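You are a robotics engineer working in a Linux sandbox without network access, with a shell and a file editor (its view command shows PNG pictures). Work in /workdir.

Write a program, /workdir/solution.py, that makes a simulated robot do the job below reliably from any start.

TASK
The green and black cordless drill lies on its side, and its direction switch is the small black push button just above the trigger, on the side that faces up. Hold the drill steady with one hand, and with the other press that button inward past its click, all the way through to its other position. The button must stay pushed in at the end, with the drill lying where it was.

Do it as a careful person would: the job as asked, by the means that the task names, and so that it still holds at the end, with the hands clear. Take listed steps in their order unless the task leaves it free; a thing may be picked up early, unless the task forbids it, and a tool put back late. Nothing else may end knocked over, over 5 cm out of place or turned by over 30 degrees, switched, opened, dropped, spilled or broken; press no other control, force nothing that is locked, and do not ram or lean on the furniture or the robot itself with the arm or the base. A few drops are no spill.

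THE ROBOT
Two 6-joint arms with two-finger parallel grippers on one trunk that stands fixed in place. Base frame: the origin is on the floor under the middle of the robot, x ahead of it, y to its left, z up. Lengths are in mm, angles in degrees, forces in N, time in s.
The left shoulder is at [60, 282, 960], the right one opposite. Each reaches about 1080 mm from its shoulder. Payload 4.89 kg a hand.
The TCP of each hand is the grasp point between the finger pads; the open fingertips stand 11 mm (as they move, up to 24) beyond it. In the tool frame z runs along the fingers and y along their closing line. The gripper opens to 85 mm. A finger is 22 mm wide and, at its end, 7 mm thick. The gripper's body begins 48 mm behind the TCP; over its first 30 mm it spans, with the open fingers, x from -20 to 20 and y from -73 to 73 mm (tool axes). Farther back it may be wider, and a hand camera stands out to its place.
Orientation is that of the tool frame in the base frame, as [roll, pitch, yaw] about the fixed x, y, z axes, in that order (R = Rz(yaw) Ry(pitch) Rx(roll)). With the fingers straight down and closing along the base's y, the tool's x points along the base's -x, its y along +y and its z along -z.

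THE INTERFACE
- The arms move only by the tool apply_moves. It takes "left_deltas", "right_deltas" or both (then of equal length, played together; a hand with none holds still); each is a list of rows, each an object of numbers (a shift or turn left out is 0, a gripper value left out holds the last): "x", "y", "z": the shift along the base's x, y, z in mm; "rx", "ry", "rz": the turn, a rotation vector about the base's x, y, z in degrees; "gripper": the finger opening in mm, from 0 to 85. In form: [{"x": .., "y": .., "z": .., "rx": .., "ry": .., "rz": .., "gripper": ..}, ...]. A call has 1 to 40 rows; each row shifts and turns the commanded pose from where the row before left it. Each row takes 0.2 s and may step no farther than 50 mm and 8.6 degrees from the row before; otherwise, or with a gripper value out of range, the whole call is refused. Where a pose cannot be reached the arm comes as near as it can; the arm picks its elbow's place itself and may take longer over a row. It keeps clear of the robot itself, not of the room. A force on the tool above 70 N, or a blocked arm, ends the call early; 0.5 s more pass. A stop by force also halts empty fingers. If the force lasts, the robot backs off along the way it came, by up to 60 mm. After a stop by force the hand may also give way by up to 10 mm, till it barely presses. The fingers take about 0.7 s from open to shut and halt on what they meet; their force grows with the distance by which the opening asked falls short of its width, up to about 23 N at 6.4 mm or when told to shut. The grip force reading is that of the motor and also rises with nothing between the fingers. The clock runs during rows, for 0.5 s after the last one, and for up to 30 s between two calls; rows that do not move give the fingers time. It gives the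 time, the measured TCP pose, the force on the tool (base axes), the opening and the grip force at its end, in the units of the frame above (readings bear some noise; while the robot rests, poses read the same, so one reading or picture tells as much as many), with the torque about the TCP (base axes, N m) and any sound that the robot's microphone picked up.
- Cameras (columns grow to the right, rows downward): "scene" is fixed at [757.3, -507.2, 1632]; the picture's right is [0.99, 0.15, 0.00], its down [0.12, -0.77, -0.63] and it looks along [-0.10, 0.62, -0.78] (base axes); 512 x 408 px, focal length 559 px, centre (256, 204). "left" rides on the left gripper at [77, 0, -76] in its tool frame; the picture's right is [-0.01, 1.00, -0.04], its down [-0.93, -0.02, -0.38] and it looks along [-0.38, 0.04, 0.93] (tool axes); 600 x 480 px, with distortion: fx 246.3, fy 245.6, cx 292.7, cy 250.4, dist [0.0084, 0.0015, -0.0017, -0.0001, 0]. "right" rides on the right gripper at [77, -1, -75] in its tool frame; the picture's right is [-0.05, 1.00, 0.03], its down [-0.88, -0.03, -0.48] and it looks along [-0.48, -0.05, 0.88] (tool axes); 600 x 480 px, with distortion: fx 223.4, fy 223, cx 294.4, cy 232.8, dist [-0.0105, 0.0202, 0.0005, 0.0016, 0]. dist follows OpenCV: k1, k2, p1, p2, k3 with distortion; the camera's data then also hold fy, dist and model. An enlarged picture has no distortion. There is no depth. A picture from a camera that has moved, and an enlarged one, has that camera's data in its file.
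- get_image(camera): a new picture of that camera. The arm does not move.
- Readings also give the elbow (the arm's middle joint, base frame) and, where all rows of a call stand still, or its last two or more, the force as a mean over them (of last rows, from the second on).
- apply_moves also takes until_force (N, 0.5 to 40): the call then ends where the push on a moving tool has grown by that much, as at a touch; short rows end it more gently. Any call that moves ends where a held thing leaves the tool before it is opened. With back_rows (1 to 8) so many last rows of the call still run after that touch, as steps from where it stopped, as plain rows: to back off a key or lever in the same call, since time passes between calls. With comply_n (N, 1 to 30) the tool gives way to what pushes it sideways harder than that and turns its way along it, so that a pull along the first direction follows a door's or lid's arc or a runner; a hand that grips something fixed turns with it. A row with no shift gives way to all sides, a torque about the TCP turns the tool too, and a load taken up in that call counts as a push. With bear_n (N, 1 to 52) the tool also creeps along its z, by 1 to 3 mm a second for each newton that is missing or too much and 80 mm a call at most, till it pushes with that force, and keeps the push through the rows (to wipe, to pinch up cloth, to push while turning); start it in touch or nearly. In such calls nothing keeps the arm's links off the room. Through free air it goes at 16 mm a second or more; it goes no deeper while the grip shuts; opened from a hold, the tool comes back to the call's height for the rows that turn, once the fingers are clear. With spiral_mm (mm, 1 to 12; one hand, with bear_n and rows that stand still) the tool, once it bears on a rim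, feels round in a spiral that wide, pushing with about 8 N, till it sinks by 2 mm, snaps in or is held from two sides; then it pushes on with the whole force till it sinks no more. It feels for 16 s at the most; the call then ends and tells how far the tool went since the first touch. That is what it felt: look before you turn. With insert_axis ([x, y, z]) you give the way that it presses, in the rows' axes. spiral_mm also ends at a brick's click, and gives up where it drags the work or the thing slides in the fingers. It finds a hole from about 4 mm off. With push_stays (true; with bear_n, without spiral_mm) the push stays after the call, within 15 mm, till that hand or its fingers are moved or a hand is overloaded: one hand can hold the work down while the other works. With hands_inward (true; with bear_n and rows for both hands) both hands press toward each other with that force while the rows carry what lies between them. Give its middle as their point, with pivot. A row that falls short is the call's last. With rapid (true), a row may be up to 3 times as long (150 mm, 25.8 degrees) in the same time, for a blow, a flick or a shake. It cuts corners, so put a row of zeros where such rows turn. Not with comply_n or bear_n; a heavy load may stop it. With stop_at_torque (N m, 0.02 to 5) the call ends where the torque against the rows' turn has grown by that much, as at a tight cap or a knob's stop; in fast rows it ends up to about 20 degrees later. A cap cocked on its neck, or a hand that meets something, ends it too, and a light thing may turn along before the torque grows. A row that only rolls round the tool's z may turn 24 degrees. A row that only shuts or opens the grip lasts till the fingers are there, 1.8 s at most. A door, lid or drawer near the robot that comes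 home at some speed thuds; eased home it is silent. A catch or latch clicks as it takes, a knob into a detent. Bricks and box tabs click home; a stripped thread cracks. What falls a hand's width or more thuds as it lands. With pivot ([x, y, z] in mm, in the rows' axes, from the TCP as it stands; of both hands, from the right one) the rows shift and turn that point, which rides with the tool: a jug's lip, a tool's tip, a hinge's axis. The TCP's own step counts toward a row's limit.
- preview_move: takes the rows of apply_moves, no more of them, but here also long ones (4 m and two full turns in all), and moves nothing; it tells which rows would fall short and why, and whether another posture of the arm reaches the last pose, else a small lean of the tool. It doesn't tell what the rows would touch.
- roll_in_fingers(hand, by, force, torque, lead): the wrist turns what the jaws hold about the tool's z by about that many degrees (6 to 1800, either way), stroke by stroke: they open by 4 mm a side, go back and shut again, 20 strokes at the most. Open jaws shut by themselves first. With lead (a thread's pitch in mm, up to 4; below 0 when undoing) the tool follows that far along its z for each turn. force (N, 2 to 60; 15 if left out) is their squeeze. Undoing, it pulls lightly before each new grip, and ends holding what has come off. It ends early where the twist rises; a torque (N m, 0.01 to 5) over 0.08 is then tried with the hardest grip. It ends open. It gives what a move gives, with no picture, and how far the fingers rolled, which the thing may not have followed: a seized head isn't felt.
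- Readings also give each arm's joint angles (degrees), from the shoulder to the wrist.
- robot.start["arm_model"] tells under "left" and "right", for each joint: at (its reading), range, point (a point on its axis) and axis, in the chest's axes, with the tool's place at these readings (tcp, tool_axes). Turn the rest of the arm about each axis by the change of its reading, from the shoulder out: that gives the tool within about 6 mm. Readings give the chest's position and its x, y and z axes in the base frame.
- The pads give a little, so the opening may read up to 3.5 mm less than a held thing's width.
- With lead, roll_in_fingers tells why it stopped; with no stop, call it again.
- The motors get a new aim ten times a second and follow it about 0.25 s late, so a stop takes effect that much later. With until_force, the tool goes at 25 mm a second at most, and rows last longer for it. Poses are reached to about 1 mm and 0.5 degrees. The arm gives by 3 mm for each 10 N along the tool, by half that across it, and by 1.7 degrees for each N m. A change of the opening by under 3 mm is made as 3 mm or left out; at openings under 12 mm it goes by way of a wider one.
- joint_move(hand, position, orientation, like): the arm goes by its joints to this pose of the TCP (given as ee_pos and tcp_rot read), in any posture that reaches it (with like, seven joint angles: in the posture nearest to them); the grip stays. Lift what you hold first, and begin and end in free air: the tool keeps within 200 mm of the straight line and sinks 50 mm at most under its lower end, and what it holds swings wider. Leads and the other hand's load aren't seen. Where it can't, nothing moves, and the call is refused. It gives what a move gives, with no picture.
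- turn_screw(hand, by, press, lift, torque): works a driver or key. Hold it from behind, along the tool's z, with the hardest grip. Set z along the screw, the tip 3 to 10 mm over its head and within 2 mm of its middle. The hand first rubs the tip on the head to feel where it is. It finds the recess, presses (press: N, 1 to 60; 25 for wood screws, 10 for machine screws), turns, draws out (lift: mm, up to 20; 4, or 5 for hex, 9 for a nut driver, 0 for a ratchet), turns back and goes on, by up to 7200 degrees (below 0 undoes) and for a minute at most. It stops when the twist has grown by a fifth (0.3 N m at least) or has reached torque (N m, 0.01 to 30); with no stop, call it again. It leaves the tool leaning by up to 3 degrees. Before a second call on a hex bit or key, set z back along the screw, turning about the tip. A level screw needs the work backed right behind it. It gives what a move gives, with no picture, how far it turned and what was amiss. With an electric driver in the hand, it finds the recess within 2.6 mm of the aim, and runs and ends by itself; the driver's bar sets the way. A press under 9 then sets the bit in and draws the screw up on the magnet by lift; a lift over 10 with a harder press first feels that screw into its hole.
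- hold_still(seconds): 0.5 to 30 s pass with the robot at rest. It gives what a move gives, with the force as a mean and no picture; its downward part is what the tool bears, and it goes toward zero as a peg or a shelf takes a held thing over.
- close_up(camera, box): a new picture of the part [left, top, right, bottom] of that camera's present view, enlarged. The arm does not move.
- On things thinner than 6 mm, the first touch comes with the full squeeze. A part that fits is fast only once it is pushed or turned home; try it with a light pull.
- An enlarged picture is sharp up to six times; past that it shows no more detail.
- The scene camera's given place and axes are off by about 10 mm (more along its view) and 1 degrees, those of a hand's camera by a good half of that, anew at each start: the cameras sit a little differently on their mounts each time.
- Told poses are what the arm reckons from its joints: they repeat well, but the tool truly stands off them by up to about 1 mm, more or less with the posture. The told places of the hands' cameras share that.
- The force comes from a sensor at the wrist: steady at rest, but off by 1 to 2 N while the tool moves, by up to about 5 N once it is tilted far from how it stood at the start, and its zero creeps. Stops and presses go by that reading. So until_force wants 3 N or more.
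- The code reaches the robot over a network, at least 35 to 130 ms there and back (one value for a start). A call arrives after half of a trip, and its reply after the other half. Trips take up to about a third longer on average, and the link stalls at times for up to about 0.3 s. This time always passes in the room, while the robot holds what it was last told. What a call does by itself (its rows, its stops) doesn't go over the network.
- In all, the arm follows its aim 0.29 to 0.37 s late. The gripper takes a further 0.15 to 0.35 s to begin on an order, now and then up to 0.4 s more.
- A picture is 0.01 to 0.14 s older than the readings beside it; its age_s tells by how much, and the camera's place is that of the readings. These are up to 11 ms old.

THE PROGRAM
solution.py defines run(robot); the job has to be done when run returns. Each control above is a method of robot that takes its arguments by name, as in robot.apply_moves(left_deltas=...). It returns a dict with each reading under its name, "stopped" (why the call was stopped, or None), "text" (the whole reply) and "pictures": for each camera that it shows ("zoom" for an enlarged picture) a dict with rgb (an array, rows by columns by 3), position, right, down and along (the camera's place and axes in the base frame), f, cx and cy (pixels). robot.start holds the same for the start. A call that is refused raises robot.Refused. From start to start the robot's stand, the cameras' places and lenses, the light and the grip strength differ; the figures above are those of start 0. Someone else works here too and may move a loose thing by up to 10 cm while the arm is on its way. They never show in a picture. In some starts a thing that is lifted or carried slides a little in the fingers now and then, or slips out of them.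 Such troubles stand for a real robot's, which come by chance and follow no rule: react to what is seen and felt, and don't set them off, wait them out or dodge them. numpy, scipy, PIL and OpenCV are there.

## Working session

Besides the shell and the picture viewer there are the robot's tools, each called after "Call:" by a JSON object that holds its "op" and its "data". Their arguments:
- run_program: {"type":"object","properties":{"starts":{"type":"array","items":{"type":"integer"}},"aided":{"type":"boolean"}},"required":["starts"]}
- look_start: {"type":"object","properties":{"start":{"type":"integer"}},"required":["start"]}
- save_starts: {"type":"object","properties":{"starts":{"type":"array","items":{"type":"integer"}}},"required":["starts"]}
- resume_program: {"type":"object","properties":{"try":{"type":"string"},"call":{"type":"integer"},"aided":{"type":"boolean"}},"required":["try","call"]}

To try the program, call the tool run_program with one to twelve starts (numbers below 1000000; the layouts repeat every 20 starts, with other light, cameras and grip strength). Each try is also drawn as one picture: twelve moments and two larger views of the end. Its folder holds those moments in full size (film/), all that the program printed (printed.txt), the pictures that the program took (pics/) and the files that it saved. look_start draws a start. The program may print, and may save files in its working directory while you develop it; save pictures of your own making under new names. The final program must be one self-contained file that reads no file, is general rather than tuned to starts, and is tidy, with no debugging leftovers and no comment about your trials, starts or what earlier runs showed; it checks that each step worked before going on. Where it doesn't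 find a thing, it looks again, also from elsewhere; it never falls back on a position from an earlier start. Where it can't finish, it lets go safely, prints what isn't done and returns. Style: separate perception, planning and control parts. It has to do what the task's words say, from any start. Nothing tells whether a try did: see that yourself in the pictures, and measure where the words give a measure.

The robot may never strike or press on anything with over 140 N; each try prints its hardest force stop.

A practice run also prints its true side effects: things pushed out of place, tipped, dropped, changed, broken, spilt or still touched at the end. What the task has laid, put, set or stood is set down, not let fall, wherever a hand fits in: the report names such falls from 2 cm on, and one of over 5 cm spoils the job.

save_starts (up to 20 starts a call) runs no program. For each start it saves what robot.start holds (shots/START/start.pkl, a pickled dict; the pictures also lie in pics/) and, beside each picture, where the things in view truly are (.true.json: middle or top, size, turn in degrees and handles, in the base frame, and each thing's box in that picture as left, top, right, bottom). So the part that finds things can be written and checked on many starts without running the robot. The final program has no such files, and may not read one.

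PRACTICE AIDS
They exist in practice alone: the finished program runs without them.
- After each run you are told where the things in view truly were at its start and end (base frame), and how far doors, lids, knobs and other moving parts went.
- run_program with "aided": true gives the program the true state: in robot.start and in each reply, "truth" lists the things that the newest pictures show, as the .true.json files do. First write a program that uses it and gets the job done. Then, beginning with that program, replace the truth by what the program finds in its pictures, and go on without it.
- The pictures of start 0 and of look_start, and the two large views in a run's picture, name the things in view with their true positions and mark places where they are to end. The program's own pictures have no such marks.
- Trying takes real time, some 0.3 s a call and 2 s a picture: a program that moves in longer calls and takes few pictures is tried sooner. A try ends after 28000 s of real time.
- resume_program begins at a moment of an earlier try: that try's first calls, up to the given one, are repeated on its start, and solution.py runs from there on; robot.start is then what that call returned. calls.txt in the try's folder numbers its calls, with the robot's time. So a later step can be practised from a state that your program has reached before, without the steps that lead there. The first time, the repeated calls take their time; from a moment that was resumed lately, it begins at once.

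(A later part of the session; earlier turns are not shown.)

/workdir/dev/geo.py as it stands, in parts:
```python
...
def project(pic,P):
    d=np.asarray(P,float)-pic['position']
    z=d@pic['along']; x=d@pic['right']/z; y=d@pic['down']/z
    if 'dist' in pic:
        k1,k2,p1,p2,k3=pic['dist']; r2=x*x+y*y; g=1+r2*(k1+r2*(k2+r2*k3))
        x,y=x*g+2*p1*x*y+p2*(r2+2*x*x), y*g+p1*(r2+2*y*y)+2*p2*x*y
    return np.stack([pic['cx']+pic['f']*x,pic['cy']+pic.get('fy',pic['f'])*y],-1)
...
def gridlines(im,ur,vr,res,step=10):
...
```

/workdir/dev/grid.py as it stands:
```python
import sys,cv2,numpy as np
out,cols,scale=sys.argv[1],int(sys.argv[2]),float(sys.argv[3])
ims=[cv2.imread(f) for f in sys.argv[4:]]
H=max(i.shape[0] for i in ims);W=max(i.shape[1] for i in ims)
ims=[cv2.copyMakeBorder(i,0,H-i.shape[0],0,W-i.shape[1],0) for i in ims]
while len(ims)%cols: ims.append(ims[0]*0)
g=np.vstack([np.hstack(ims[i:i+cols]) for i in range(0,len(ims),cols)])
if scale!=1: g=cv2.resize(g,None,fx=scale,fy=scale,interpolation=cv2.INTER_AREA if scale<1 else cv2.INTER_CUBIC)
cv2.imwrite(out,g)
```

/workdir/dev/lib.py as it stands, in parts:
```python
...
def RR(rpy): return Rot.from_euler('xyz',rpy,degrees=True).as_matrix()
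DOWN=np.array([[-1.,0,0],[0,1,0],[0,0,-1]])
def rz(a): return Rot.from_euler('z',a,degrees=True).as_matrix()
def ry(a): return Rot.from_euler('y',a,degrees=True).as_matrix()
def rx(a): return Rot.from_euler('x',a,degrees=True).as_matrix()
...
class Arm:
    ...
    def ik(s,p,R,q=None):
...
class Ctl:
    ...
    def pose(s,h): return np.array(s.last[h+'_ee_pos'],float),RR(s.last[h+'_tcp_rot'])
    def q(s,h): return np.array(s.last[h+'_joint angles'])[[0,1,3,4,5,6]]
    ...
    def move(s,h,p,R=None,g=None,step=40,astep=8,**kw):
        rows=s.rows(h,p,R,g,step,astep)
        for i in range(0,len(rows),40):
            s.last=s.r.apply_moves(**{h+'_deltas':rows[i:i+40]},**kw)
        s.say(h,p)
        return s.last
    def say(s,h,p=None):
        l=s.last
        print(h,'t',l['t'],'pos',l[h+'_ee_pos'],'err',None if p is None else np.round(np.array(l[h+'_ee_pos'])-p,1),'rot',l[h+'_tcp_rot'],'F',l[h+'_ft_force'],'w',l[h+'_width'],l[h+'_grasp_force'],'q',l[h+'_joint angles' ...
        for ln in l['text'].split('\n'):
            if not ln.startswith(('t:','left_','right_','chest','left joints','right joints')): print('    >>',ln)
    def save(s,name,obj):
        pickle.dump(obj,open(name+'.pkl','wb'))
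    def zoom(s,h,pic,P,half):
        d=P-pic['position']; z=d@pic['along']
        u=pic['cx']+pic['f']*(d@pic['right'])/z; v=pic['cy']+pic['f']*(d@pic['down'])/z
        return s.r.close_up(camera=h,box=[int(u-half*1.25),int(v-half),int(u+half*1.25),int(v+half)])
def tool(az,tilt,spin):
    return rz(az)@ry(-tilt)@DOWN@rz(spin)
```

View /workdir/runs/004_start0/film.png

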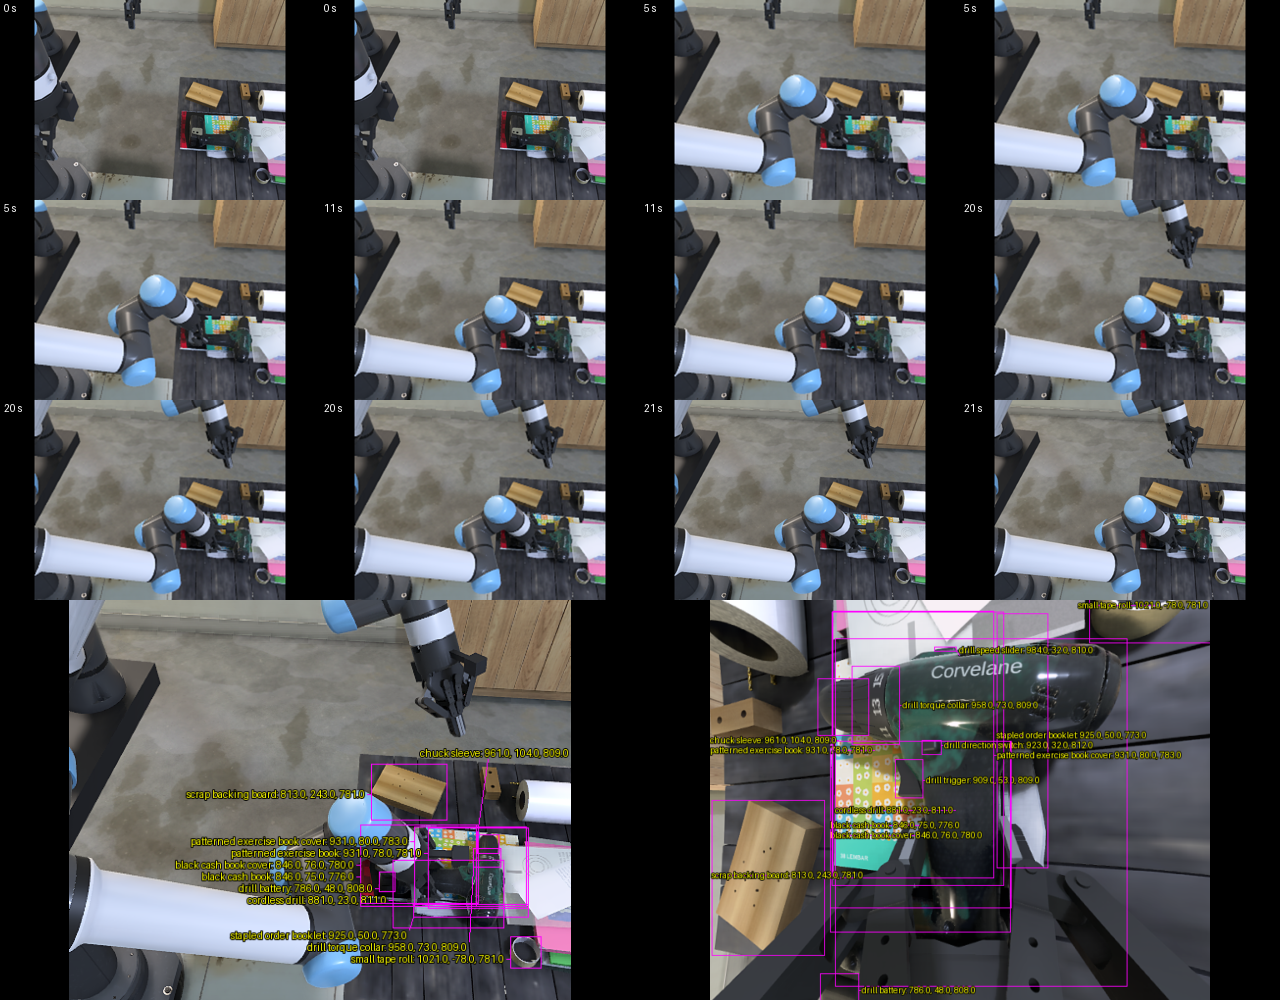

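```bash
cd /workdir/runs/004_start0/pics; ls; python3 ../../../dev/grid.py ../../../dev/a.png 3 1 $(ls *_right.png | tail -n +2) *_zoom.png
```

```text
000_left.json
000_left.png
000_right.json
000_right.png
000_scene.json
000_scene.png
005_right.json
005_right.png
008_right.json
008_right.png
009_zoom.json
009_zoom.png
```

View /workdir/dev/a.png

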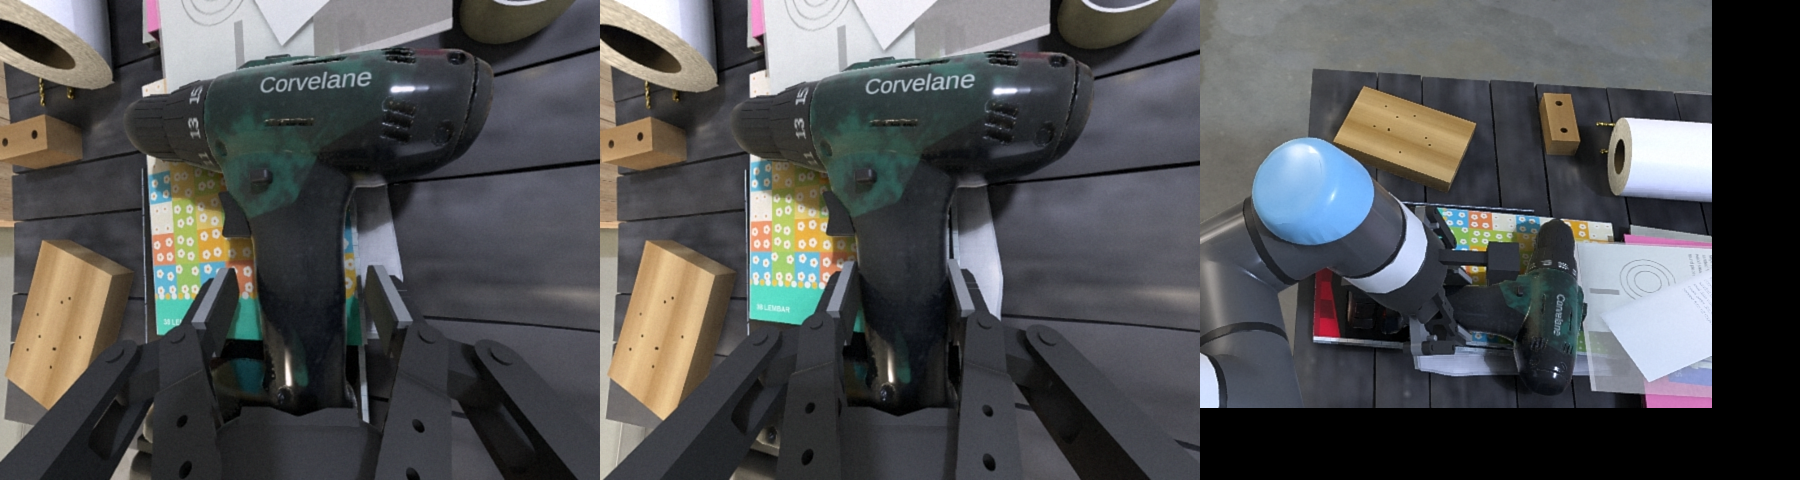

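```bash
cd /workdir; cat dev/lib.py > solution.py; cat >> solution.py <<'E'
def run(robot):
    c=Ctl(robot)
    out=[]
    sc=robot.start['pictures']['scene']
    h='left'
    for spin,g in ((0,85),(90,46),(90,0),(0,0)):
        R=rx(-30)@DOWN@rz(spin)
        c.move(h,np.array([660,60,950.]),R,g)
        c.last=robot.hold_still(seconds=1)
        z=c.zoom('scene',sc,c.pose(h)[0]-R[:,2]*110,100)
        out.append((c.last,z))
    c.save('views',out)
    c.move(h,np.array([640,300,1050.]),tool(-45,35,170),0)
    B=np.array([923.,33,834]); D=rz(3)
    h='right'
    R=D@rx(15)@ry(-35)@DOWN@rz(180)
    P=B+D@np.array([-60,-12,-14])
    c.move(h,P-R[:,2]*120,R,70)
    c.move(h,P,R,step=10,until_force=6)
    c.last=robot.apply_moves(right_deltas=[{'gripper':0}]); c.say(h)
    c.last=robot.hold_still(seconds=1); c.say(h)
    g=robot.get_image(camera='right')['pictures']['right']
    c.zoom('right',g,B,60)
    h='left'
    R=D@tool(-65,35,180)
    P=B-R@np.array([-11,0,24])
    c.move(h,P+(-20,60,80),R,0)
    c.move(h,P+(0,0,15),R,0,step=10,until_force=5)
    robot.get_image(camera=h)
    c.zoom('right',g,B,60)
    robot.close_up(camera='scene',box=[260,120,512,340])
    c.move(h,P+(0,0,3),R,step=3,until_force=4)
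    for i in range(18):
        c.last=robot.apply_moves(left_deltas=[{'z':-1},{},{}]); c.say(h)
        print('   right F',c.last['right_ft_force'])
        if c.last['left_ft_force'][2]>25: break
    c.zoom('right',g,B,60)
    c.move(h,P+(0,0,15),R,0,step=10)
    c.zoom('right',g,B,60)
E
```

```text
(no output)
```

Call:
{"op": "run_program", "data": {"starts": [0], "aided": true}}

```text
start 0: the program ran to its end; ended at 74 s after 46 calls; force stops 0; side effects: drill is still touched; picture: runs/005_start0/film.png
truly, at the start (base frame, mm): cordless drill middle [881.0, 24.0, 811.0], turned -87.0 degrees; scrap backing board middle [813.0, 243.0, 781.0], turned -17.0 degrees; drill battery middle [785.0, 48.0, 808.0], turned -87.0 degrees
truly, at the end (base frame, mm): cordless drill middle [881.0, 24.0, 811.0], turned -87.0 degrees; drill trigger middle [908.0, 54.0, 809.0], slid to -0.0 (shut 0.0, open 8.0); black cash book cover middle [846.0, 76.0, 780.0], turned to -0.0 degrees (shut 0.0, open 175.0); black cash book middle [846.0, 75.0, 776.0], turned -86.0 degrees; drill torque collar middle [957.0, 74.0, 809.0], turned to 288.0 degrees (shut 0.0, open 288.0); stapled order booklet middle [925.0, 50.0, 773.0], turned -80.0 degrees; drill speed slider middle [984.0, 34.0, 810.0], slid to 0.0 (shut 0.0, open 10.0); drill battery middle [785.0, 49.0, 808.0], turned -87.0 degrees; patterned exercise book cover middle [925.0, 77.0, 783.0], turned to -0.0 degrees (shut 0.0, open 175.0); patterned exercise book middle [925.0, 76.0, 781.0], turned -83.0 degrees; chuck sleeve middle [961.0, 105.0, 810.0], turned to 1.5 degrees (shut 0.0, open 180.0); paper receipt middle [995.0, 89.0, 784.0], its own corners [[969.0, 130.0, 784.0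], [975.0, 45.0, 784.0], [1020.0, 48.0, 784.0], [1015.0, 133.0, 784.0]], 100% lying open; white paper sheet middle [1084.0, 42.0, 810.0], its own corners [[1000.0, 36.0, 804.0], [1038.0, -29.0, 806.0], [1167.0, 47.0, 814.0], [1129.0, 112.0, 812.0]], 100% lying open; small tape roll middle [1021.0, -78.0, 781.0], turned -98.0 degrees; plastic document sleeve middle [1114.0, 45.0, 810.0], turned -87.0 degrees; scrap backing board middle [813.0, 243.0, 781.0], turned -17.0 degrees
truly, parts that move: black cash book cover turns from 0 (shut) to 175 (open) degrees: -0 at the start, -0 to -0 on the way, -0 at the end; drill trigger slides from 0 (shut) to 8 (open) mm: -0 at the start, -0 to -0 on the way, -0 at the end; patterned exercise book cover turns from 0 (shut) to 175 (open) degrees: -0 at the start, -0 to -0 on the way, -0 at the end; drill torque collar turns from 0 (shut) to 288 (open) degrees: 288 at the start, 288 to 288 on the way, 288 at the end; chuck sleeve turns from 0 (shut) to 180 (open) degrees: 1.5 at the start, 1.5 to 1.5 on the way, 1.5 at the end; drill chuck turns from 0 (shut) to 360 (open) degrees: -0.9 at the start, -0.9 to -0.9 on the way, -0.9 at the end; drill direction switch slides from -3 (shut) to 3 (open) mm: 3 at the start, -3 to 3 on the way, -3 at the end; drill speed slider slides from 0 (shut) to 10 (open) mm: 0 at the start, 0 to 0 on the way, 0 at the end
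.5, 0.8, 0.1]
left t 56.5 pos [920.5, 37.3, 856.0] err None rot [180.0, -35.1, -61.9] F [0.6, -0.5, 0.8] w 0.0 12.9 q [8.9, 61.0, 0.0, 51.7, 135.7, 62.7, 132.7] stop None
    >> heard: click, click, click, click
   right F [-0.6, 0.7, 0.0]
left t 57.9 pos [920.8, 37.2, 855.9] err None rot [-179.9, -35.2, -61.9] F [1.1, -0.4, 2.4] w 0.0 13.3 q [8.9, 61.0, 0.0, 51.7, 135.8, 62.7, 132.7] stop None
   right F [-0.7, 0.1, 0.2]
left t 59.3 pos [920.8, 37.2, 855.8] err None rot [-179.9, -35.3, -61.9] F [0.9, -0.4, 4.1] w 0.0 12.9 q [8.9, 61.0, 0.0, 51.7, 135.9, 62.6, 132.7] stop None
   right F [-0.6, 0.0, 0.1]
left t 60.7 pos [920.8, 37.1, 853.0] err None rot [-180.0, -35.2, -61.9] F [0.5, -0.5, 1.0] w 0.0 12.9 q [8.9, 61.2, 0.0, 51.7, 136.0, 62.7, 132.7] stop None
    >> heard: click, click, click, click
   right F [-0.7, 0.2, 0.1]
left t 62.1 pos [920.8, 37.2, 852.9] err None rot [-179.9, -35.2, -61.9] F [1.0, -1.0, 1.9] w 0.0 13.0 q [8.9, 61.2, 0.0, 51.8, 136.1, 62.6, 132.7] stop None
   right F [-0.4, 0.3, 0.2]
left t 63.5 pos [920.8, 37.2, 852.8] err None rot [-179.9, -35.3, -61.9] F [0.5, -0.9, 3.7] w 0.0 12.8 q [8.9, 61.2, 0.0, 51.9, 136.2, 62.6, 132.7] stop None
   right F [-0.2, 0.6, 0.1]
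left t 65.0 pos [920.8, 37.3, 852.8] err None rot [-179.9, -35.3, -61.9] F [0.3, -1.0, 5.4] w 0.0 13.1 q [8.9, 61.2, 0.0, 51.9, 136.3, 62.6, 132.7] stop None
   right F [-0.2, 0.8, -0.1]
left t 66.4 pos [920.8, 37.3, 852.7] err None rot [-179.8, -35.4, -62.0] F [0.1, -1.5, 7.0] w 0.0 13.2 q [8.9, 61.2, 0.0, 51.9, 136.4, 62.5, 132.7] stop None
   right F [0.1, 0.7, 0.1]
left t 67.8 pos [920.8, 37.3, 852.8] err None rot [-179.8, -35.4, -62.0] F [-0.6, -1.2, 8.9] w 0.0 13.3 q [8.9, 61.2, 0.0, 52.0, 136.4, 62.5, 132.7] stop None
   right F [0.3, 0.8, 0.0]
left t 69.3 pos [920.8, 37.4, 852.8] err None rot [-179.8, -35.5, -62.0] F [-0.9, -1.1, 10.2] w 0.0 13.4 q [8.8, 61.2, 0.0, 52.0, 136.5, 62.5, 132.7] stop None
   right F [0.8, 0.9, 0.2]
left t 70.7 pos [920.9, 37.3, 852.8] err None rot [-179.9, -35.2, -62.0] F [-0.7, -0.8, 11.8] w 0.0 13.0 q [8.9, 61.3, 0.0, 51.7, 136.1, 62.6, 132.6] stop None
   right F [1.1, 0.9, 0.1]
left t 72.1 pos [920.9, 37.3, 852.7] err None rot [-179.9, -35.3, -62.0] F [-1.4, -1.6, 13.2] w 0.0 13.0 q [8.9, 61.3, 0.0, 51.7, 136.1, 62.6, 132.6] stop None
   right F [1.1, 0.9, 0.0]
left t 73.6 pos [920.9, 37.0, 867.1] err [ 0.1 -0.2 -7.9] rot [180.0, -34.4, -62.4] F [0.7, -1.0, -0.9] w 0.0 17.9 q [9.0, 60.5, 0.0, 50.5, 133.3, 63.0, 132.0] stop None
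```

```bash
cd /workdir; grep -v "right F" runs/005_start0/printed.txt | cut -c1-140 | tail -n +5 | head -20; cat > dev/t2.py <<'E'
import pickle,sys; sys.path.insert(0,'dev')
from geo import *
from lib import RR
o=pickle.load(open('runs/005_start0/views.pkl','rb'))
ims=[]
for k,(r,z) in enumerate(o):
    pic=z['pictures']['zoom']; p=np.array(r['left_ee_pos']); R=RR(r['left_tcp_rot'])
    res=0.6; ur=(-40,300); vr=(-130,130)
    U,V=np.meshgrid(np.arange(ur[1],ur[0],-res),np.arange(vr[1],vr[0],-res),indexing='ij')
    ax=R[:,0] if k in(0,3) else R[:,1]
    P=p-U[...,None]*R[:,2]+V[...,None]*ax
    m=project(pic,P).astype(np.float32)
    im=cv2.remap(pic['rgb'],m[...,0],m[...,1],cv2.INTER_CUBIC)
    ims.append(gridlines((255*(im/255.)**0.7).astype(np.uint8),ur,vr,res,20))
cv2.imwrite('dev/a.png',np.hstack(ims)[:,:,::-1])
E
python3 dev/t2.py; cd runs/005_start0/pics; python3 ../../../dev/grid.py ../../../dev/b.png 3 1 $(ls *_zoom.png | tail -n 5) $(ls *_left.png | tail -n 1)
```

```text
left t 21.9 pos [640.4, 299.6, 1050.0] err [ 0.4 -0.4  0. ] rot [173.1, -34.2, -33.0] F [0.7, -1.2, -0.5] w 0.0 17.3 q [-13.4, 2.3, 0.0, 113
right t 27.3 pos [797.0, -10.4, 915.0] err [0.7 0.7 0.1] rot [-161.9, -33.5, -7.5] F [-0.9, 0.5, 0.3] w 70.3 0.1 q [19.2, 42.2, 0.0, 83.5, 1
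right t 32.9 pos [864.2, 18.4, 820.2] err [0.5 0.5 0.2] rot [-161.9, -33.5, -7.0] F [-0.7, 0.4, 0.2] w 70.3 0.0 q [19.5, 58.3, 0.0, 67.9, 16
right t 35.2 pos [864.1, 18.4, 820.0] err None rot [-161.8, -33.7, -7.1] F [-0.8, 0.7, 0.1] w 46.4 22.1 q [19.5, 58.4, 0.0, 68.1, 164.2, 87.
right t 36.9 pos [864.1, 18.4, 820.0] err None rot [-161.8, -33.7, -7.1] F [-0.9, 0.4, 0.1] w 46.4 22.8 q [19.5, 58.4, 0.0, 68.1, 164.2, 87.
left t 39.9 pos [900.0, 96.6, 940.2] err [-0.8 -0.6  0.2] rot [179.5, -35.1, -61.6] F [0.7, 0.0, -0.7] w 0.0 18.1 q [4.8, 50.1, 0.0, 59.2, 1
left t 44.4 pos [921.5, 38.0, 875.3] err [0.7 0.8 0.3] rot [-179.9, -35.1, -61.9] F [0.5, -0.6, -0.7] w 0.0 17.3 q [8.8, 59.9, 0.0, 51.0, 13
left t 46.6 pos [920.8, 37.1, 862.7] err [ 0.  -0.1 -0.3] rot [180.0, -35.2, -61.9] F [1.0, -0.6, -0.5] w 0.0 18.0 q [8.9, 60.6, 0.0, 51.5, 
left t 48.0 pos [920.7, 37.2, 862.0] err None rot [180.0, -35.2, -61.9] F [0.8, -1.1, -0.5] w 0.0 17.2 q [8.9, 60.6, 0.0, 51.5, 135.1, 62.7,
left t 49.4 pos [920.9, 37.2, 861.1] err None rot [180.0, -35.2, -61.9] F [0.7, -0.6, -0.6] w 0.0 18.1 q [8.9, 60.7, 0.0, 51.5, 135.2, 62.7,
left t 50.8 pos [920.8, 37.4, 859.9] err None rot [180.0, -35.2, -61.9] F [0.8, -0.4, -0.5] w 0.0 17.6 q [8.9, 60.8, 0.0, 51.5, 135.3, 62.7,
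left t 52.2 pos [920.7, 37.4, 859.4] err None rot [-179.9, -35.2, -61.9] F [0.7, -0.5, 0.1] w 0.0 13.1 q [8.9, 60.8, 0.0, 51.6, 135.4, 62.7,
left t 53.6 pos [920.7, 37.4, 859.3] err None rot [-179.9, -35.2, -61.9] F [1.2, -0.9, 2.2] w 0.0 13.7 q [8.9, 60.8, 0.0, 51.6, 135.5, 62.6,
left t 55.0 pos [920.7, 37.5, 859.1] err None rot [-179.9, -35.3, -61.9] F [0.6, -0.8, 3.5] w 0.0 13.2 q [8.9, 60.8, 0.0, 51.7, 135.6, 62.6,
left t 56.5 pos [920.5, 37.3, 856.0] err None rot [180.0, -35.1, -61.9] F [0.6, -0.5, 0.8] w 0.0 12.9 q [8.9, 61.0, 0.0, 51.7, 135.7, 62.7, 
    >> heard: click, click, click, click
left t 57.9 pos [920.8, 37.2, 855.9] err None rot [-179.9, -35.2, -61.9] F [1.1, -0.4, 2.4] w 0.0 13.3 q [8.9, 61.0, 0.0, 51.7, 135.8, 62.7,
left t 59.3 pos [920.8, 37.2, 855.8] err None rot [-179.9, -35.3, -61.9] F [0.9, -0.4, 4.1] w 0.0 12.9 q [8.9, 61.0, 0.0, 51.7, 135.9, 62.6,
left t 60.7 pos [920.8, 37.1, 853.0] err None rot [-180.0, -35.2, -61.9] F [0.5, -0.5, 1.0] w 0.0 12.9 q [8.9, 61.2, 0.0, 51.7, 136.0, 62.7,
    >> heard: click, click, click, click
```

View /workdir/dev/a.png

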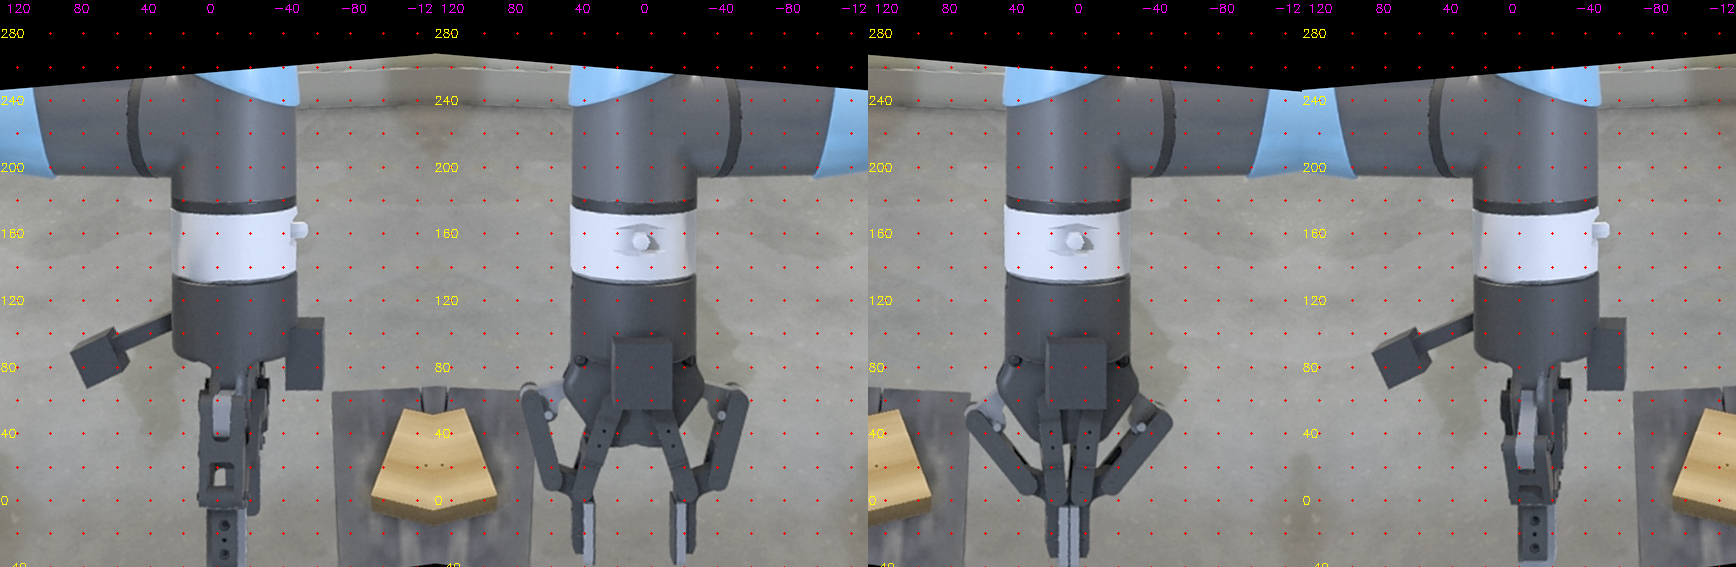

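View /workdir/dev/b.png

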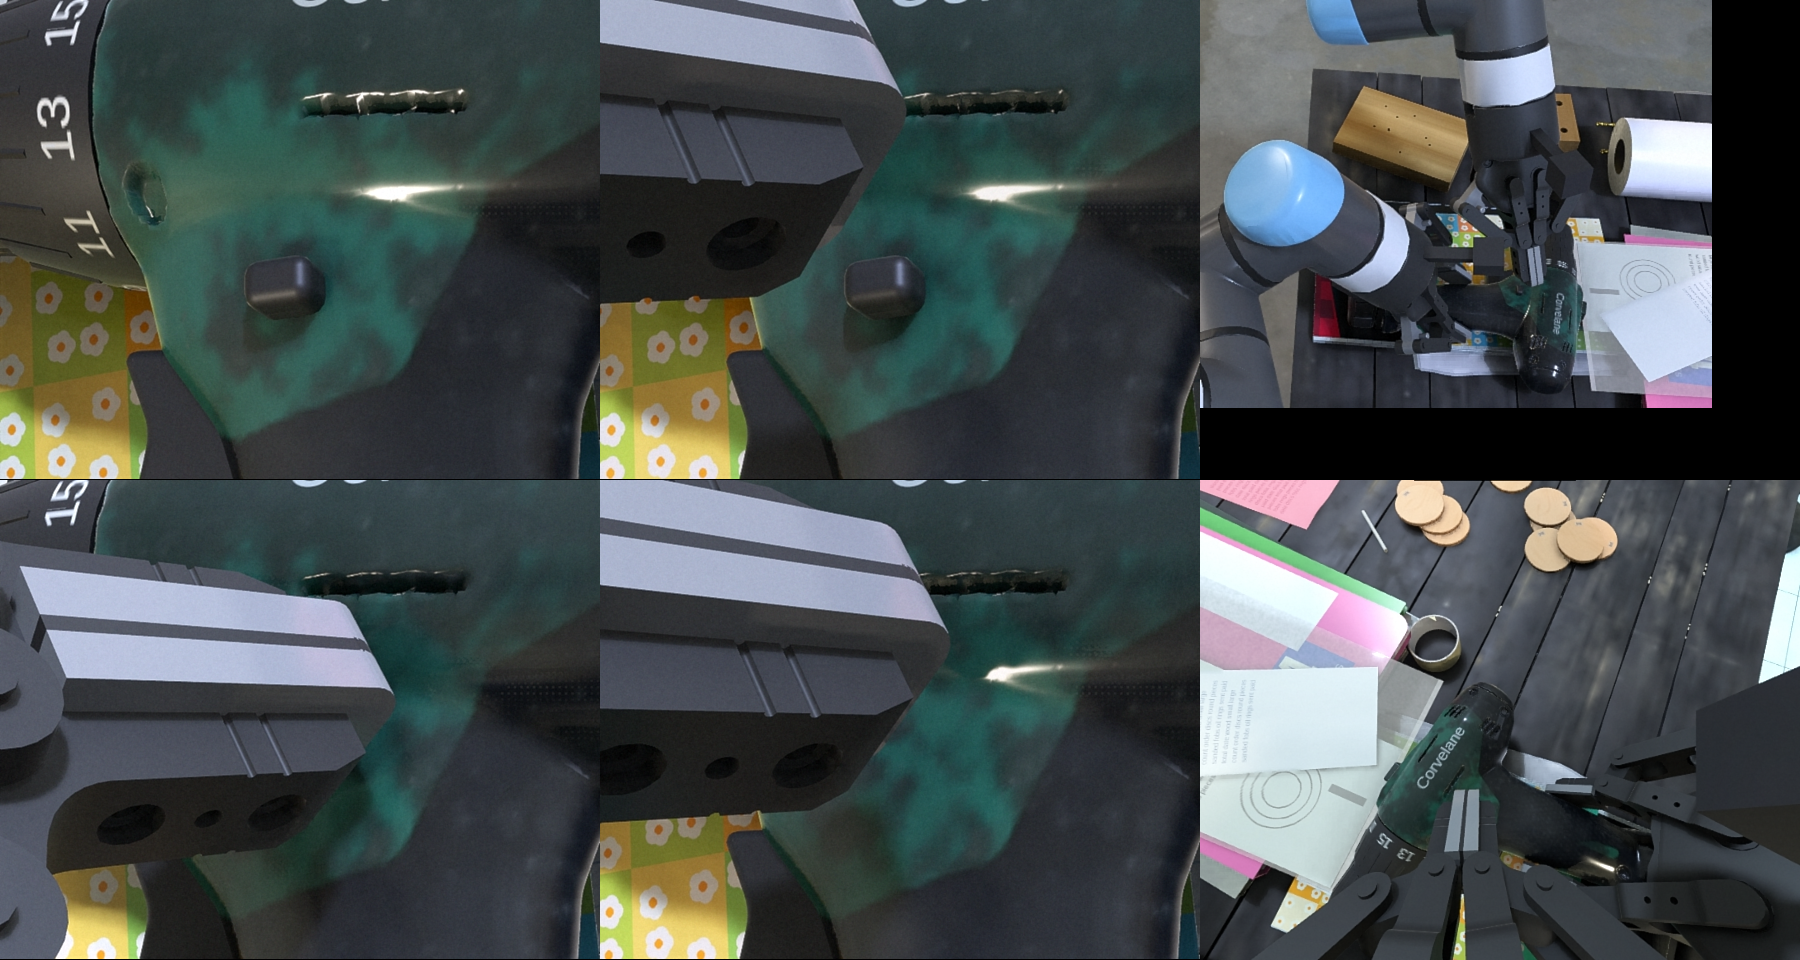

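```bash
cd /workdir; cat > dev/t3.py <<'E'
import pickle,sys,json; sys.path.insert(0,'dev')
from lib import *
from scipy.spatial import cKDTree
def box(c,h,R=np.eye(3),n=4):
    g=[np.linspace(-a,a,max(2,int(2*a/n)+1)) for a in h]
    P=np.stack(np.meshgrid(*g),-1).reshape(-1,3)
    P=P[(np.abs(P)>=np.array(h)-1e-6).any(1)]
    return P@R.T+c
def bar(a,b,hx,hy):
    a,b=np.array(a,float),np.array(b,float); d=b-a; L=np.linalg.norm(d); z=d/L; x=np.array([1.,0,0]); y=np.cross(z,x)
    return box((a+b)/2,(hx,hy,L/2+hy),np.c_[x,y,z])
def cyl(z0,z1,r):
    t=np.radians(np.arange(0,360,6)); return np.array([[r*np.cos(a),r*np.sin(a),z] for a in t for z in np.arange(z0,z1,4)])
def hand(w):
    P=[cyl(-190,-92,38),cyl(-300,-190,42),box((0,0,-72),(18,34,24)),box((-43,0,-101),(11,18,21)),box((82,0,-89),(13,15,14),ry(-25)),box((55,0,-108),(22,6,5),ry(-25))]
    tip={0:24,46:21,65:18}[w]; k={0:(55,-60),46:(60,-72),65:(64,-76)}[w]
    for s in(-1,1):
        P+=[box((0,s*(w/2+3.3),tip-19),(11,3.3,19)),box((0,s*(w/2+10),tip-24),(8,3.5,19)),bar((0,s*(w/2+22),tip-44),(0,s*k[0],k[1]),14,6),bar((0,s*(w/2+6),tip-50),(0,s*13,-70),20,6),bar((0,s*k[0],k[1]),(0,s*30,-85),7,7)]
    return np.vstack(P)
H46,H0,H65=hand(46),hand(0),hand(65)
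# foot of the drill, drill frame
foot=np.vstack([box((-132,22,-25),(20,52,28)),box((-108,10,-25),(6,42,20)),box((-131,0,5),(20,16,3)),box((-100,40,-25),(4,25,14))])
ft=cKDTree(foot)
def holdpose(side,u,pitch,roll,w=-14):
    R=rx(side*roll)@ry(-pitch)@DOWN@rz(180)
    return np.array([u,-10-side*11*np.tan(np.radians(roll)),w]),R
def presspose(side,az,tilt):
    R=tool(-side*az,tilt,180); return -R@np.array([-11,0,24.]),R
if __name__=='__main__':
  for side in (1,-1):
    print('presser','left' if side==1 else 'right')
    for u,pitch,roll in [(-60,35,15),(-60,35,8),(-64,35,10),(-64,35,15),(-62,40,10),(-62,40,15),(-68,30,10),(-60,45,12)]:
        p,R=holdpose(side,u,pitch,roll); A=H46@R.T+p; T=cKDTree(A)
        s=f'u{u} p{pitch} r{roll} low {A[:,2].min():.0f} foot {ft.query(A)[0].min():.0f}/{ft.query(H65@R.T+p)[0].min():.0f} |'
        for az,tilt in [(50,35),(65,35),(80,35),(65,25),(50,45),(65,45),(80,45),(50,55),(65,55)]:
            p2,R2=presspose(side,az,tilt)
            s+=f' {az}/{tilt}:{min(T.query(H0@R2.T+p2+(0,0,dz))[0].min() for dz in (-6,10,30)):.0f}'
        print(s)
  for s in range(20):
    st=pickle.load(open(f'shots/{s}/start.pkl','rb')); t=json.load(open(f'shots/{s}/pics/000_scene.true.json'))['things'][0]
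    D=rz(t['yaw']+90); B=np.array(t['handles'][0])+D@np.array([58.6,10,25]); arms={h:Arm(st,h) for h in('left','right')}
    out=f'{s} {B.round()} '
    for side in(1,-1):
        ph,hh=('left','right')[::side]
        p,R=holdpose(side,-62,35,12); q=arms[hh].ik(B+D@p,D@R)
        out+=f'| {ph}: hold {"--" if q is None else q[[2,5]].round()} '
        for az,tilt in [(65,35),(80,35),(65,45)]:
            p,R=presspose(side,az,tilt); q=arms[ph].ik(B+D@p+(0,0,60),D@R); out+=f' {"--" if q is None else int(q[2])}'
    print(out)
E
python3 dev/t3.py
```

```text
presser left
u-60 p35 r15 low -44 foot 8/11 | 50/35:5 65/35:8 80/35:14 65/25:10 50/45:1 65/45:1 80/45:13 50/55:1 65/55:1
u-60 p35 r8 low -41 foot 8/11 | 50/35:1 65/35:6 80/35:16 65/25:1 50/45:1 65/45:2 80/45:11 50/55:1 65/55:1
u-64 p35 r10 low -42 foot 5/8 | 50/35:1 65/35:10 80/35:18 65/25:1 50/45:1 65/45:3 80/45:14 50/55:0 65/55:1
u-64 p35 r15 low -44 foot 6/8 | 50/35:7 65/35:11 80/35:17 65/25:10 50/45:1 65/45:2 80/45:15 50/55:0 65/55:1
u-62 p40 r10 low -42 foot 3/6 | 50/35:1 65/35:11 80/35:21 65/25:2 50/45:1 65/45:7 80/45:17 50/55:0 65/55:0
u-62 p40 r15 low -44 foot 4/5 | 50/35:7 65/35:15 80/35:20 65/25:11 50/45:2 65/45:4 80/45:18 50/55:0 65/55:0
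u-68 p30 r10 low -42 foot 6/9 | 50/35:1 65/35:9 80/35:16 65/25:1 50/45:1 65/45:2 80/45:13 50/55:1 65/55:1
u-60 p45 r12 low -42 foot 1/1 | 50/35:2 65/35:16 80/35:23 65/25:5 50/45:5 65/45:9 80/45:19 50/55:1 65/55:1
presser right
u-60 p35 r15 low -44 foot 3/1 | 50/35:1 65/35:2 80/35:11 65/25:1 50/45:1 65/45:1 80/45:6 50/55:0 65/55:0
u-60 p35 r8 low -41 foot 5/4 | 50/35:0 65/35:0 80/35:2 65/25:0 50/45:1 65/45:1 80/45:8 50/55:1 65/55:1
u-64 p35 r10 low -42 foot 2/1 | 50/35:0 65/35:1 80/35:3 65/25:1 50/45:1 65/45:2 80/45:12 50/55:1 65/55:1
u-64 p35 r15 low -44 foot 1/1 | 50/35:1 65/35:2 80/35:11 65/25:1 50/45:1 65/45:3 80/45:9 50/55:0 65/55:1
u-62 p40 r10 low -42 foot 1/1 | 50/35:0 65/35:1 80/35:4 65/25:0 50/45:1 65/45:3 80/45:14 50/55:0 65/55:0
u-62 p40 r15 low -44 foot 1/1 | 50/35:1 65/35:2 80/35:13 65/25:1 50/45:1 65/45:5 80/45:11 50/55:0 65/55:1
u-68 p30 r10 low -42 foot 1/1 | 50/35:0 65/35:1 80/35:2 65/25:0 50/45:1 65/45:2 80/45:10 50/55:0 65/55:0
u-60 p45 r12 low -42 foot 1/1 | 50/35:1 65/35:1 80/35:9 65/25:1 50/45:1 65/45:7 80/45:16 50/55:0 65/55:2
0 [923.  33. 834.] | left: hold [  68. -159.]  49 38 57| right: hold [  72. -156.]  36 19 46
1 [896. 142. 846.] | left: hold [  58. -156.]  65 57 72| right: hold [  87. -159.]  18 -- 34
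2 [964.  58. 831.] | left: hold [  54. -157.]  35 17 45| right: hold [  66. -160.]  -- -- 26
3 [962.  88. 842.] | left: hold [  50. -159.]  41 28 51| right: hold [  69. -157.]  -- -- 11
4 [888. 136. 835.] | left: hold [  61. -156.]  68 60 74| right: hold [  88. -158.]  26 -- 39
5 [930.  50. 843.] | left: hold [  63. -155.]  46 34 54| right: hold [  73. -160.]  31 12 43
6 [952. -78. 834.] | left: hold [  72. -158.]  -- -- 23| right: hold [  52. -158.]  44 33 53
7 [968.  61. 827.] | left: hold [  52. -157.]  35 17 45| right: hold [  65. -159.]  -- -- 22
8 [942.  29. 845.] | left: hold [  63. -158.]  39 25 49| right: hold [  68. -158.]  28 -- 40
9 [959.  87. 842.] | left: hold [  52. -161.]  44 32 53| right: hold [  69. -155.]  -- -- 10
10 [ 932. -118.  837.] | left: hold [  80. -159.]  -- -- 23| right: hold [  50. -157.]  54 45 62
11 [911. -99. 835.] | left: hold [  83. -159.]  25 -- 38| right: hold [  58. -156.]  59 50 66
12 [899.  68. 837.] | left: hold [  69. -159.]  60 52 67| right: hold [  80. -155.]  38 23 48
13 [ 970. -138.  833.] | left: hold [  73. -160.]  -- -- --| right: hold [  33. -158.]  44 32 53
14 [956.  -1. 834.] | left: hold [  63. -157.]  27 -- 39| right: hold [  62. -159.]  31 9 42
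15 [899.  95. 830.] | left: hold [  65. -158.]  62 55 69| right: hold [  82. -156.]  32 12 43
16 [913.  69. 830.] | left: hold [  66. -160.]  56 48 64| right: hold [  77. -154.]  31 8 42
17 [ 965. -144.  838.] | left: hold [  75. -160.]  -- -- --| right: hold [  34. -157.]  46 34 55
18 [975.  -3. 829.] | left: hold [  59. -157.]  12 -- 30| right: hold [  56. -160.]  20 -- 35
19 [896. 104. 839.] | left: hold [  64. -158.]  63 55 70| right: hold [  84. -156.]  31 8 42
```

```bash
cd /workdir; sed -i 's/^foot=.*/foot=np.vstack([box((-128,22,-25),(24,52,28)),box((-102,10,-25),(6,42,19)),box((-128,0,5),(22,16,3)),box((-99,35,-25),(6,25,14))])/' dev/t3.py; cat > dev/t4.py <<'E'
import sys; sys.path.insert(0,'dev')
from t3 import *
def presspose(side,az,tilt,spin):
    R=tool(-side*az,tilt,spin)
    c=np.array([[x,y,24.] for x in(-11,11) for y in(-6.5,6.5)]); h=(c@R.T)[:,2]; c=c[h<h.min()+0.5].mean(0)
    return -R@c,R
L=[]
for s in range(20):
    st=pickle.load(open(f'shots/{s}/start.pkl','rb')); t=json.load(open(f'shots/{s}/pics/000_scene.true.json'))['things'][0]
    D=rz(t['yaw']+90); B=np.array(t['handles'][0])+D@np.array([58.6,10,25]); L.append((B,D))
arms={h:Arm(st,h) for h in('left','right')}
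C=[(az,tilt,spin) for spin in(90,135) for az,tilt in [(30,25),(45,25),(60,25),(30,35),(45,35),(60,35),(75,35),(45,45),(60,45)]]
for side in (1,-1):
    ph,hh=('left','right')[::side]
    print('presser',ph)
    print(' '*34,' '.join(f'{a}/{t}' for a,t,s in C))
    for u,pitch,roll in [(-54,30,0),(-54,30,8),(-54,30,15),(-50,35,0),(-50,35,8),(-50,35,15),(-58,25,10)]:
        p,R=holdpose(side,u,pitch,roll); A=H46@R.T+p; T=cKDTree(A)
        e=[arms[hh].ik(B+D@p,D@R) for B,D in (L[13],L[3])][side==1]
        s=f'u{u} p{pitch} r{roll:2d} foot {ft.query(A)[0].min():2.0f}/{ft.query(H65@R.T+p)[0].min():2.0f} e{0 if e is None else e[2]:3.0f}    |'
        for az,tilt,spin in C:
            p2,R2=presspose(side,az,tilt,side*spin)
            s+=f' {min(T.query(H0@R2.T+p2+(0,0,dz))[0].min() for dz in (-6,10,30)):5.0f}'
        print(s)
    print('cam',presspose(side,45,35,side*90)[1][:,0])
    for k in (18,14,7,13):
        B,D=L[k]; s=f'layout {k:2d}'.ljust(34)
        for az,tilt,spin in C:
            p,R=presspose(side,az,tilt,side*spin); q=arms[ph].ik(B+D@p+(0,0,40),D@R); s+=f' {0 if q is None else q[2]:5.0f}'
        print(s)
E
python3 dev/t4.py
```

```text
presser left
                                   30/25 45/25 60/25 30/35 45/35 60/35 75/35 45/45 60/45 30/25 45/25 60/25 30/35 45/35 60/35 75/35 45/45 60/45
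u-54 p30 r 0 foot 12/12 e 36    |     1     0     1     0     0     0     0     0     0     0     0     0     0     0     0     0     0     0
u-54 p30 r 8 foot 11/15 e 42    |     0     1     1     0     1     3     2     1     1     1     1     0     0     1     1     1     0     3
u-54 p30 r15 foot 11/16 e 46    |     0     6    10     0     2     1    15     1     2     1     0     1     0     0     4    12     0    13
u-50 p35 r 0 foot 13/13 e 40    |     0     0     0     0     1     0     2     0     0     0     0     0     0     0     0     0     0     0
u-50 p35 r 8 foot 12/12 e 45    |     0     1     4     0     1     7     7     1     1     0     0     0     0     0     0     1     1     3
u-50 p35 r15 foot 11/13 e 48    |     1     5    14     0     1     2    17     1     1     0     1     1     0     1     6    12     0    13
u-58 p25 r10 foot 11/15 e 39    |     0     1     1     1     1     2     5     0     0     0     0     0     0     0     0     2     1     6
cam [ 7.07106781e-01  7.07106781e-01 -1.27359553e-16]
layout 18                             16     7     0    38    34    24     0    46    37     8     0     0    36    31    20     0    44    35
layout 14                             29    25    13    45    42    34    18    52    45    25    20     0    43    40    31    11    50    43
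layout  7                             36    33    26    50    47    41    28    56    50    33    30    21    48    45    38    25    55    48
layout 13                              0     0     0     0     0     0     0    12     0     0     0     0     0     0     0     0     0     0
presser right
                                   30/25 45/25 60/25 30/35 45/35 60/35 75/35 45/45 60/45 30/25 45/25 60/25 30/35 45/35 60/35 75/35 45/45 60/45
u-54 p30 r 0 foot 12/12 e  0    |     0     0     0     0     0     0     0     0     0     0     0     0     0     0     0     0     0     0
u-54 p30 r 8 foot 10/ 9 e 19    |     0     0     1     0     0     0     0     0     1     0     0     0     0     0     0     0     1     0
u-54 p30 r15 foot  8/ 7 e 26    |     0     1     1     0     1     1     1     0     1     0     0     0     0     0     0     1     0     1
u-50 p35 r 0 foot 13/13 e 14    |     0     0     0     0     0     0     1     0     0     0     0     0     0     0     0     1     0     0
u-50 p35 r 8 foot 10/10 e 24    |     0     0     1     0     0     1     1     0     1     0     1     1     0     0     1     1     0     0
u-50 p35 r15 foot  8/ 7 e 30    |     0     0     2     0     1     5     6     0     1     0     1     1     0     0     0     0     0     1
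u-58 p25 r10 foot  8/ 8 e 13    |     0     0     1     0     0     1     0     0     1     0     0     0     0     0     0     0     0     0
cam [ 7.07106781e-01 -7.07106781e-01 -1.27359553e-16]
layout 18                             19    14     0    39    37    29     7    48    41    13     0     0    37    34    25     0    46    39
layout 14                             29    27    18    46    44    37    24    53    47    26    23    11    44    41    34    20    52    45
layout  7                              0     0     0    29    25    10     0    39    30     0     0     0    26    21     0     0    37    27
layout 13                             45    43    38    57    55    50    40    63    57    43    40    35    56    53    47    37    62    56
```

```bash
cd /workdir; sed -i 's/tip={0:24,46:21,65:18}\[w\]; k={0:(55,-60),46:(60,-72),65:(64,-76)}\[w\]/tip={0:24,46:21,65:18,85:11}[w]; k={0:(55,-60),46:(60,-72),65:(64,-76),85:(67,-80)}[w]/' dev/t3.py; cat > dev/t5.py <<'E'
import sys; sys.path.insert(0,'dev')
from t3 import *
H85=hand(85)
def presspose(side,az,tilt):
    R=tool(-side*az,tilt,180)
    return -R@np.array([-11,side*45.8,11]),R
L=[]
for s in range(20):
    st=pickle.load(open(f'shots/{s}/start.pkl','rb')); t=json.load(open(f'shots/{s}/pics/000_scene.true.json'))['things'][0]
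    D=rz(t['yaw']+90); B=np.array(t['handles'][0])+D@np.array([58.6,10,25]); L.append((B,D))
arms={h:Arm(st,h) for h in('left','right')}
C=[(0,25),(10,25),(30,25),(45,25),(60,25),(0,35),(10,35),(30,35),(45,35),(60,35),(75,35),(10,45),(30,45),(45,45),(60,45)]
for side in (1,-1):
    ph,hh=('left','right')[::side]
    print('presser',ph,presspose(side,30,35)[0])
    print(' '*34,' '.join(f'{a:2d}/{t}' for a,t in C))
    for u,pitch,roll in [(-54,30,0),(-54,30,8),(-54,30,15),(-56,35,0),(-56,35,8),(-56,35,15),(-56,35,20),(-58,25,10)]:
        p,R=holdpose(side,u,pitch,roll); A=H46@R.T+p; T=cKDTree(A)
        e=[arms[hh].ik(B+D@p,D@R) for B,D in (L[13],L[3])][side==1]
        s=f'u{u} p{pitch} r{roll:2d} foot {ft.query(A)[0].min():2.0f}/{ft.query(H65@R.T+p)[0].min():2.0f} e{0 if e is None else e[2]:3.0f}    |'
        for az,tilt in C:
            p2,R2=presspose(side,az,tilt)
            s+=f' {min(T.query(H85@R2.T+p2+(0,0,dz))[0].min() for dz in (-6,10,30)):5.0f}'
        print(s)
    for k in (18,14,7,13):
        B,D=L[k]; s=f'layout {k:2d}'.ljust(34)
        for az,tilt in C:
            p,R=presspose(side,az,tilt); q=arms[ph].ik(B+D@p+(0,0,40),D@R); s+=f' {0 if q is None else q[2]:5.0f}'
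        print(s)
    B,D=L[18];print('q7'.ljust(34),' '.join('%5.0f'%(lambda q:0 if q is None else q[5])(arms[ph].ik(B+D@presspose(side,*c)[0],D@presspose(side,*c)[1])) for c in C))
E
python3 dev/t5.py
```

```text
presser left [25.23942187 38.31329765 15.32001329]
                                    0/25 10/25 30/25 45/25 60/25  0/35 10/35 30/35 45/35 60/35 75/35 10/45 30/45 45/45 60/45
u-54 p30 r 0 foot 12/12 e 36    |     0     1     1     1     0     0     1     1     1     1     2     0     1     1     3
u-54 p30 r 8 foot 11/15 e 42    |     0     1     1     2     2     1     1     1     3     8    12     0     1     6    10
u-54 p30 r15 foot 11/16 e 46    |     0     2     4     8    13     0     3     9    13    14    20     1     1     3    11
u-56 p35 r 0 foot  8/ 8 e 42    |     0     1     1     1     1     0     0     0     0     1     2     0     1     0     5
u-56 p35 r 8 foot  7/10 e 47    |     1     1     1     1     2     0     0     1     4    10    16     0     3    11    14
u-56 p35 r15 foot  7/10 e 50    |     0     4     9    11    15     1     5    11    17    18    24     1     7     9    15
u-56 p35 r20 foot  8/10 e 52    |     3    13    19    21    22     1    15    17    15    18    24     3     6     8    14
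u-58 p25 r10 foot 11/15 e 39    |     0     1     1     1     2     0     0     1     5    10    14     1     1     4    11
layout 18                             19    16     0     0     0    37    37    30    15     0     0    47    42    32     8
layout 14                             30    29    18     0     0    44    44    38    28     0     0    53    49    40    26
layout  7                             37    36    28    15     0    49    49    44    36    20     0    57    53    46    34
layout 13                              0     0     0     0     0     0     0     0     0     0     0    15     0     0     0
q7                                  -167  -177     0     0     0  -168  -178   163   149     0     0  -178   165   151   135
presser right [ 25.23942187 -38.31329765  15.32001329]
                                    0/25 10/25 30/25 45/25 60/25  0/35 10/35 30/35 45/35 60/35 75/35 10/45 30/45 45/45 60/45
u-54 p30 r 0 foot 12/12 e  0    |     0     0     0     0     0     0     0     0     0     1     1     0     0     0     1
u-54 p30 r 8 foot 10/ 9 e 19    |     0     0     1     0     1     0     0     0     1     1     2     0     0     1     2
u-54 p30 r15 foot  8/ 7 e 26    |     0     1     0     0     1     0     0     0     1     3     7     0     1     4     9
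u-56 p35 r 0 foot  8/ 8 e 19    |     0     0     0     1     0     0     0     0     0     1     1     0     0     1     1
u-56 p35 r 8 foot  5/ 5 e 28    |     0     0     0     0     0     0     0     1     0     1     1     0     1     1     3
u-56 p35 r15 foot  3/ 2 e 33    |     1     1     1     1     1     0     1     1     2     5    11     0     1     6    13
u-56 p35 r20 foot  2/ 1 e 36    |     0     1     2     4     6     0     0     2     8    14    19     1     6     8    12
u-58 p25 r10 foot  8/ 8 e 13    |     1     1     0     0     1     0     0     1     0     1     2     0     0     1     1
layout 18                             21    19     0     0     0    38    38    33    22     0     0    48    44    36    20
layout 14                             31    30    22     0     0    44    45    40    32    14     0    53    50    43    31
layout  7                              0     0     0     0     0    27    27    18     0     0     0    39    35    23     0
layout 13                             46    45    40    31    16    57    56    52    46    35    12    64    60    54    44
q7                                  -164  -174   166     0     0  -164  -174   167   152     0     0  -175   168   155   139
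```

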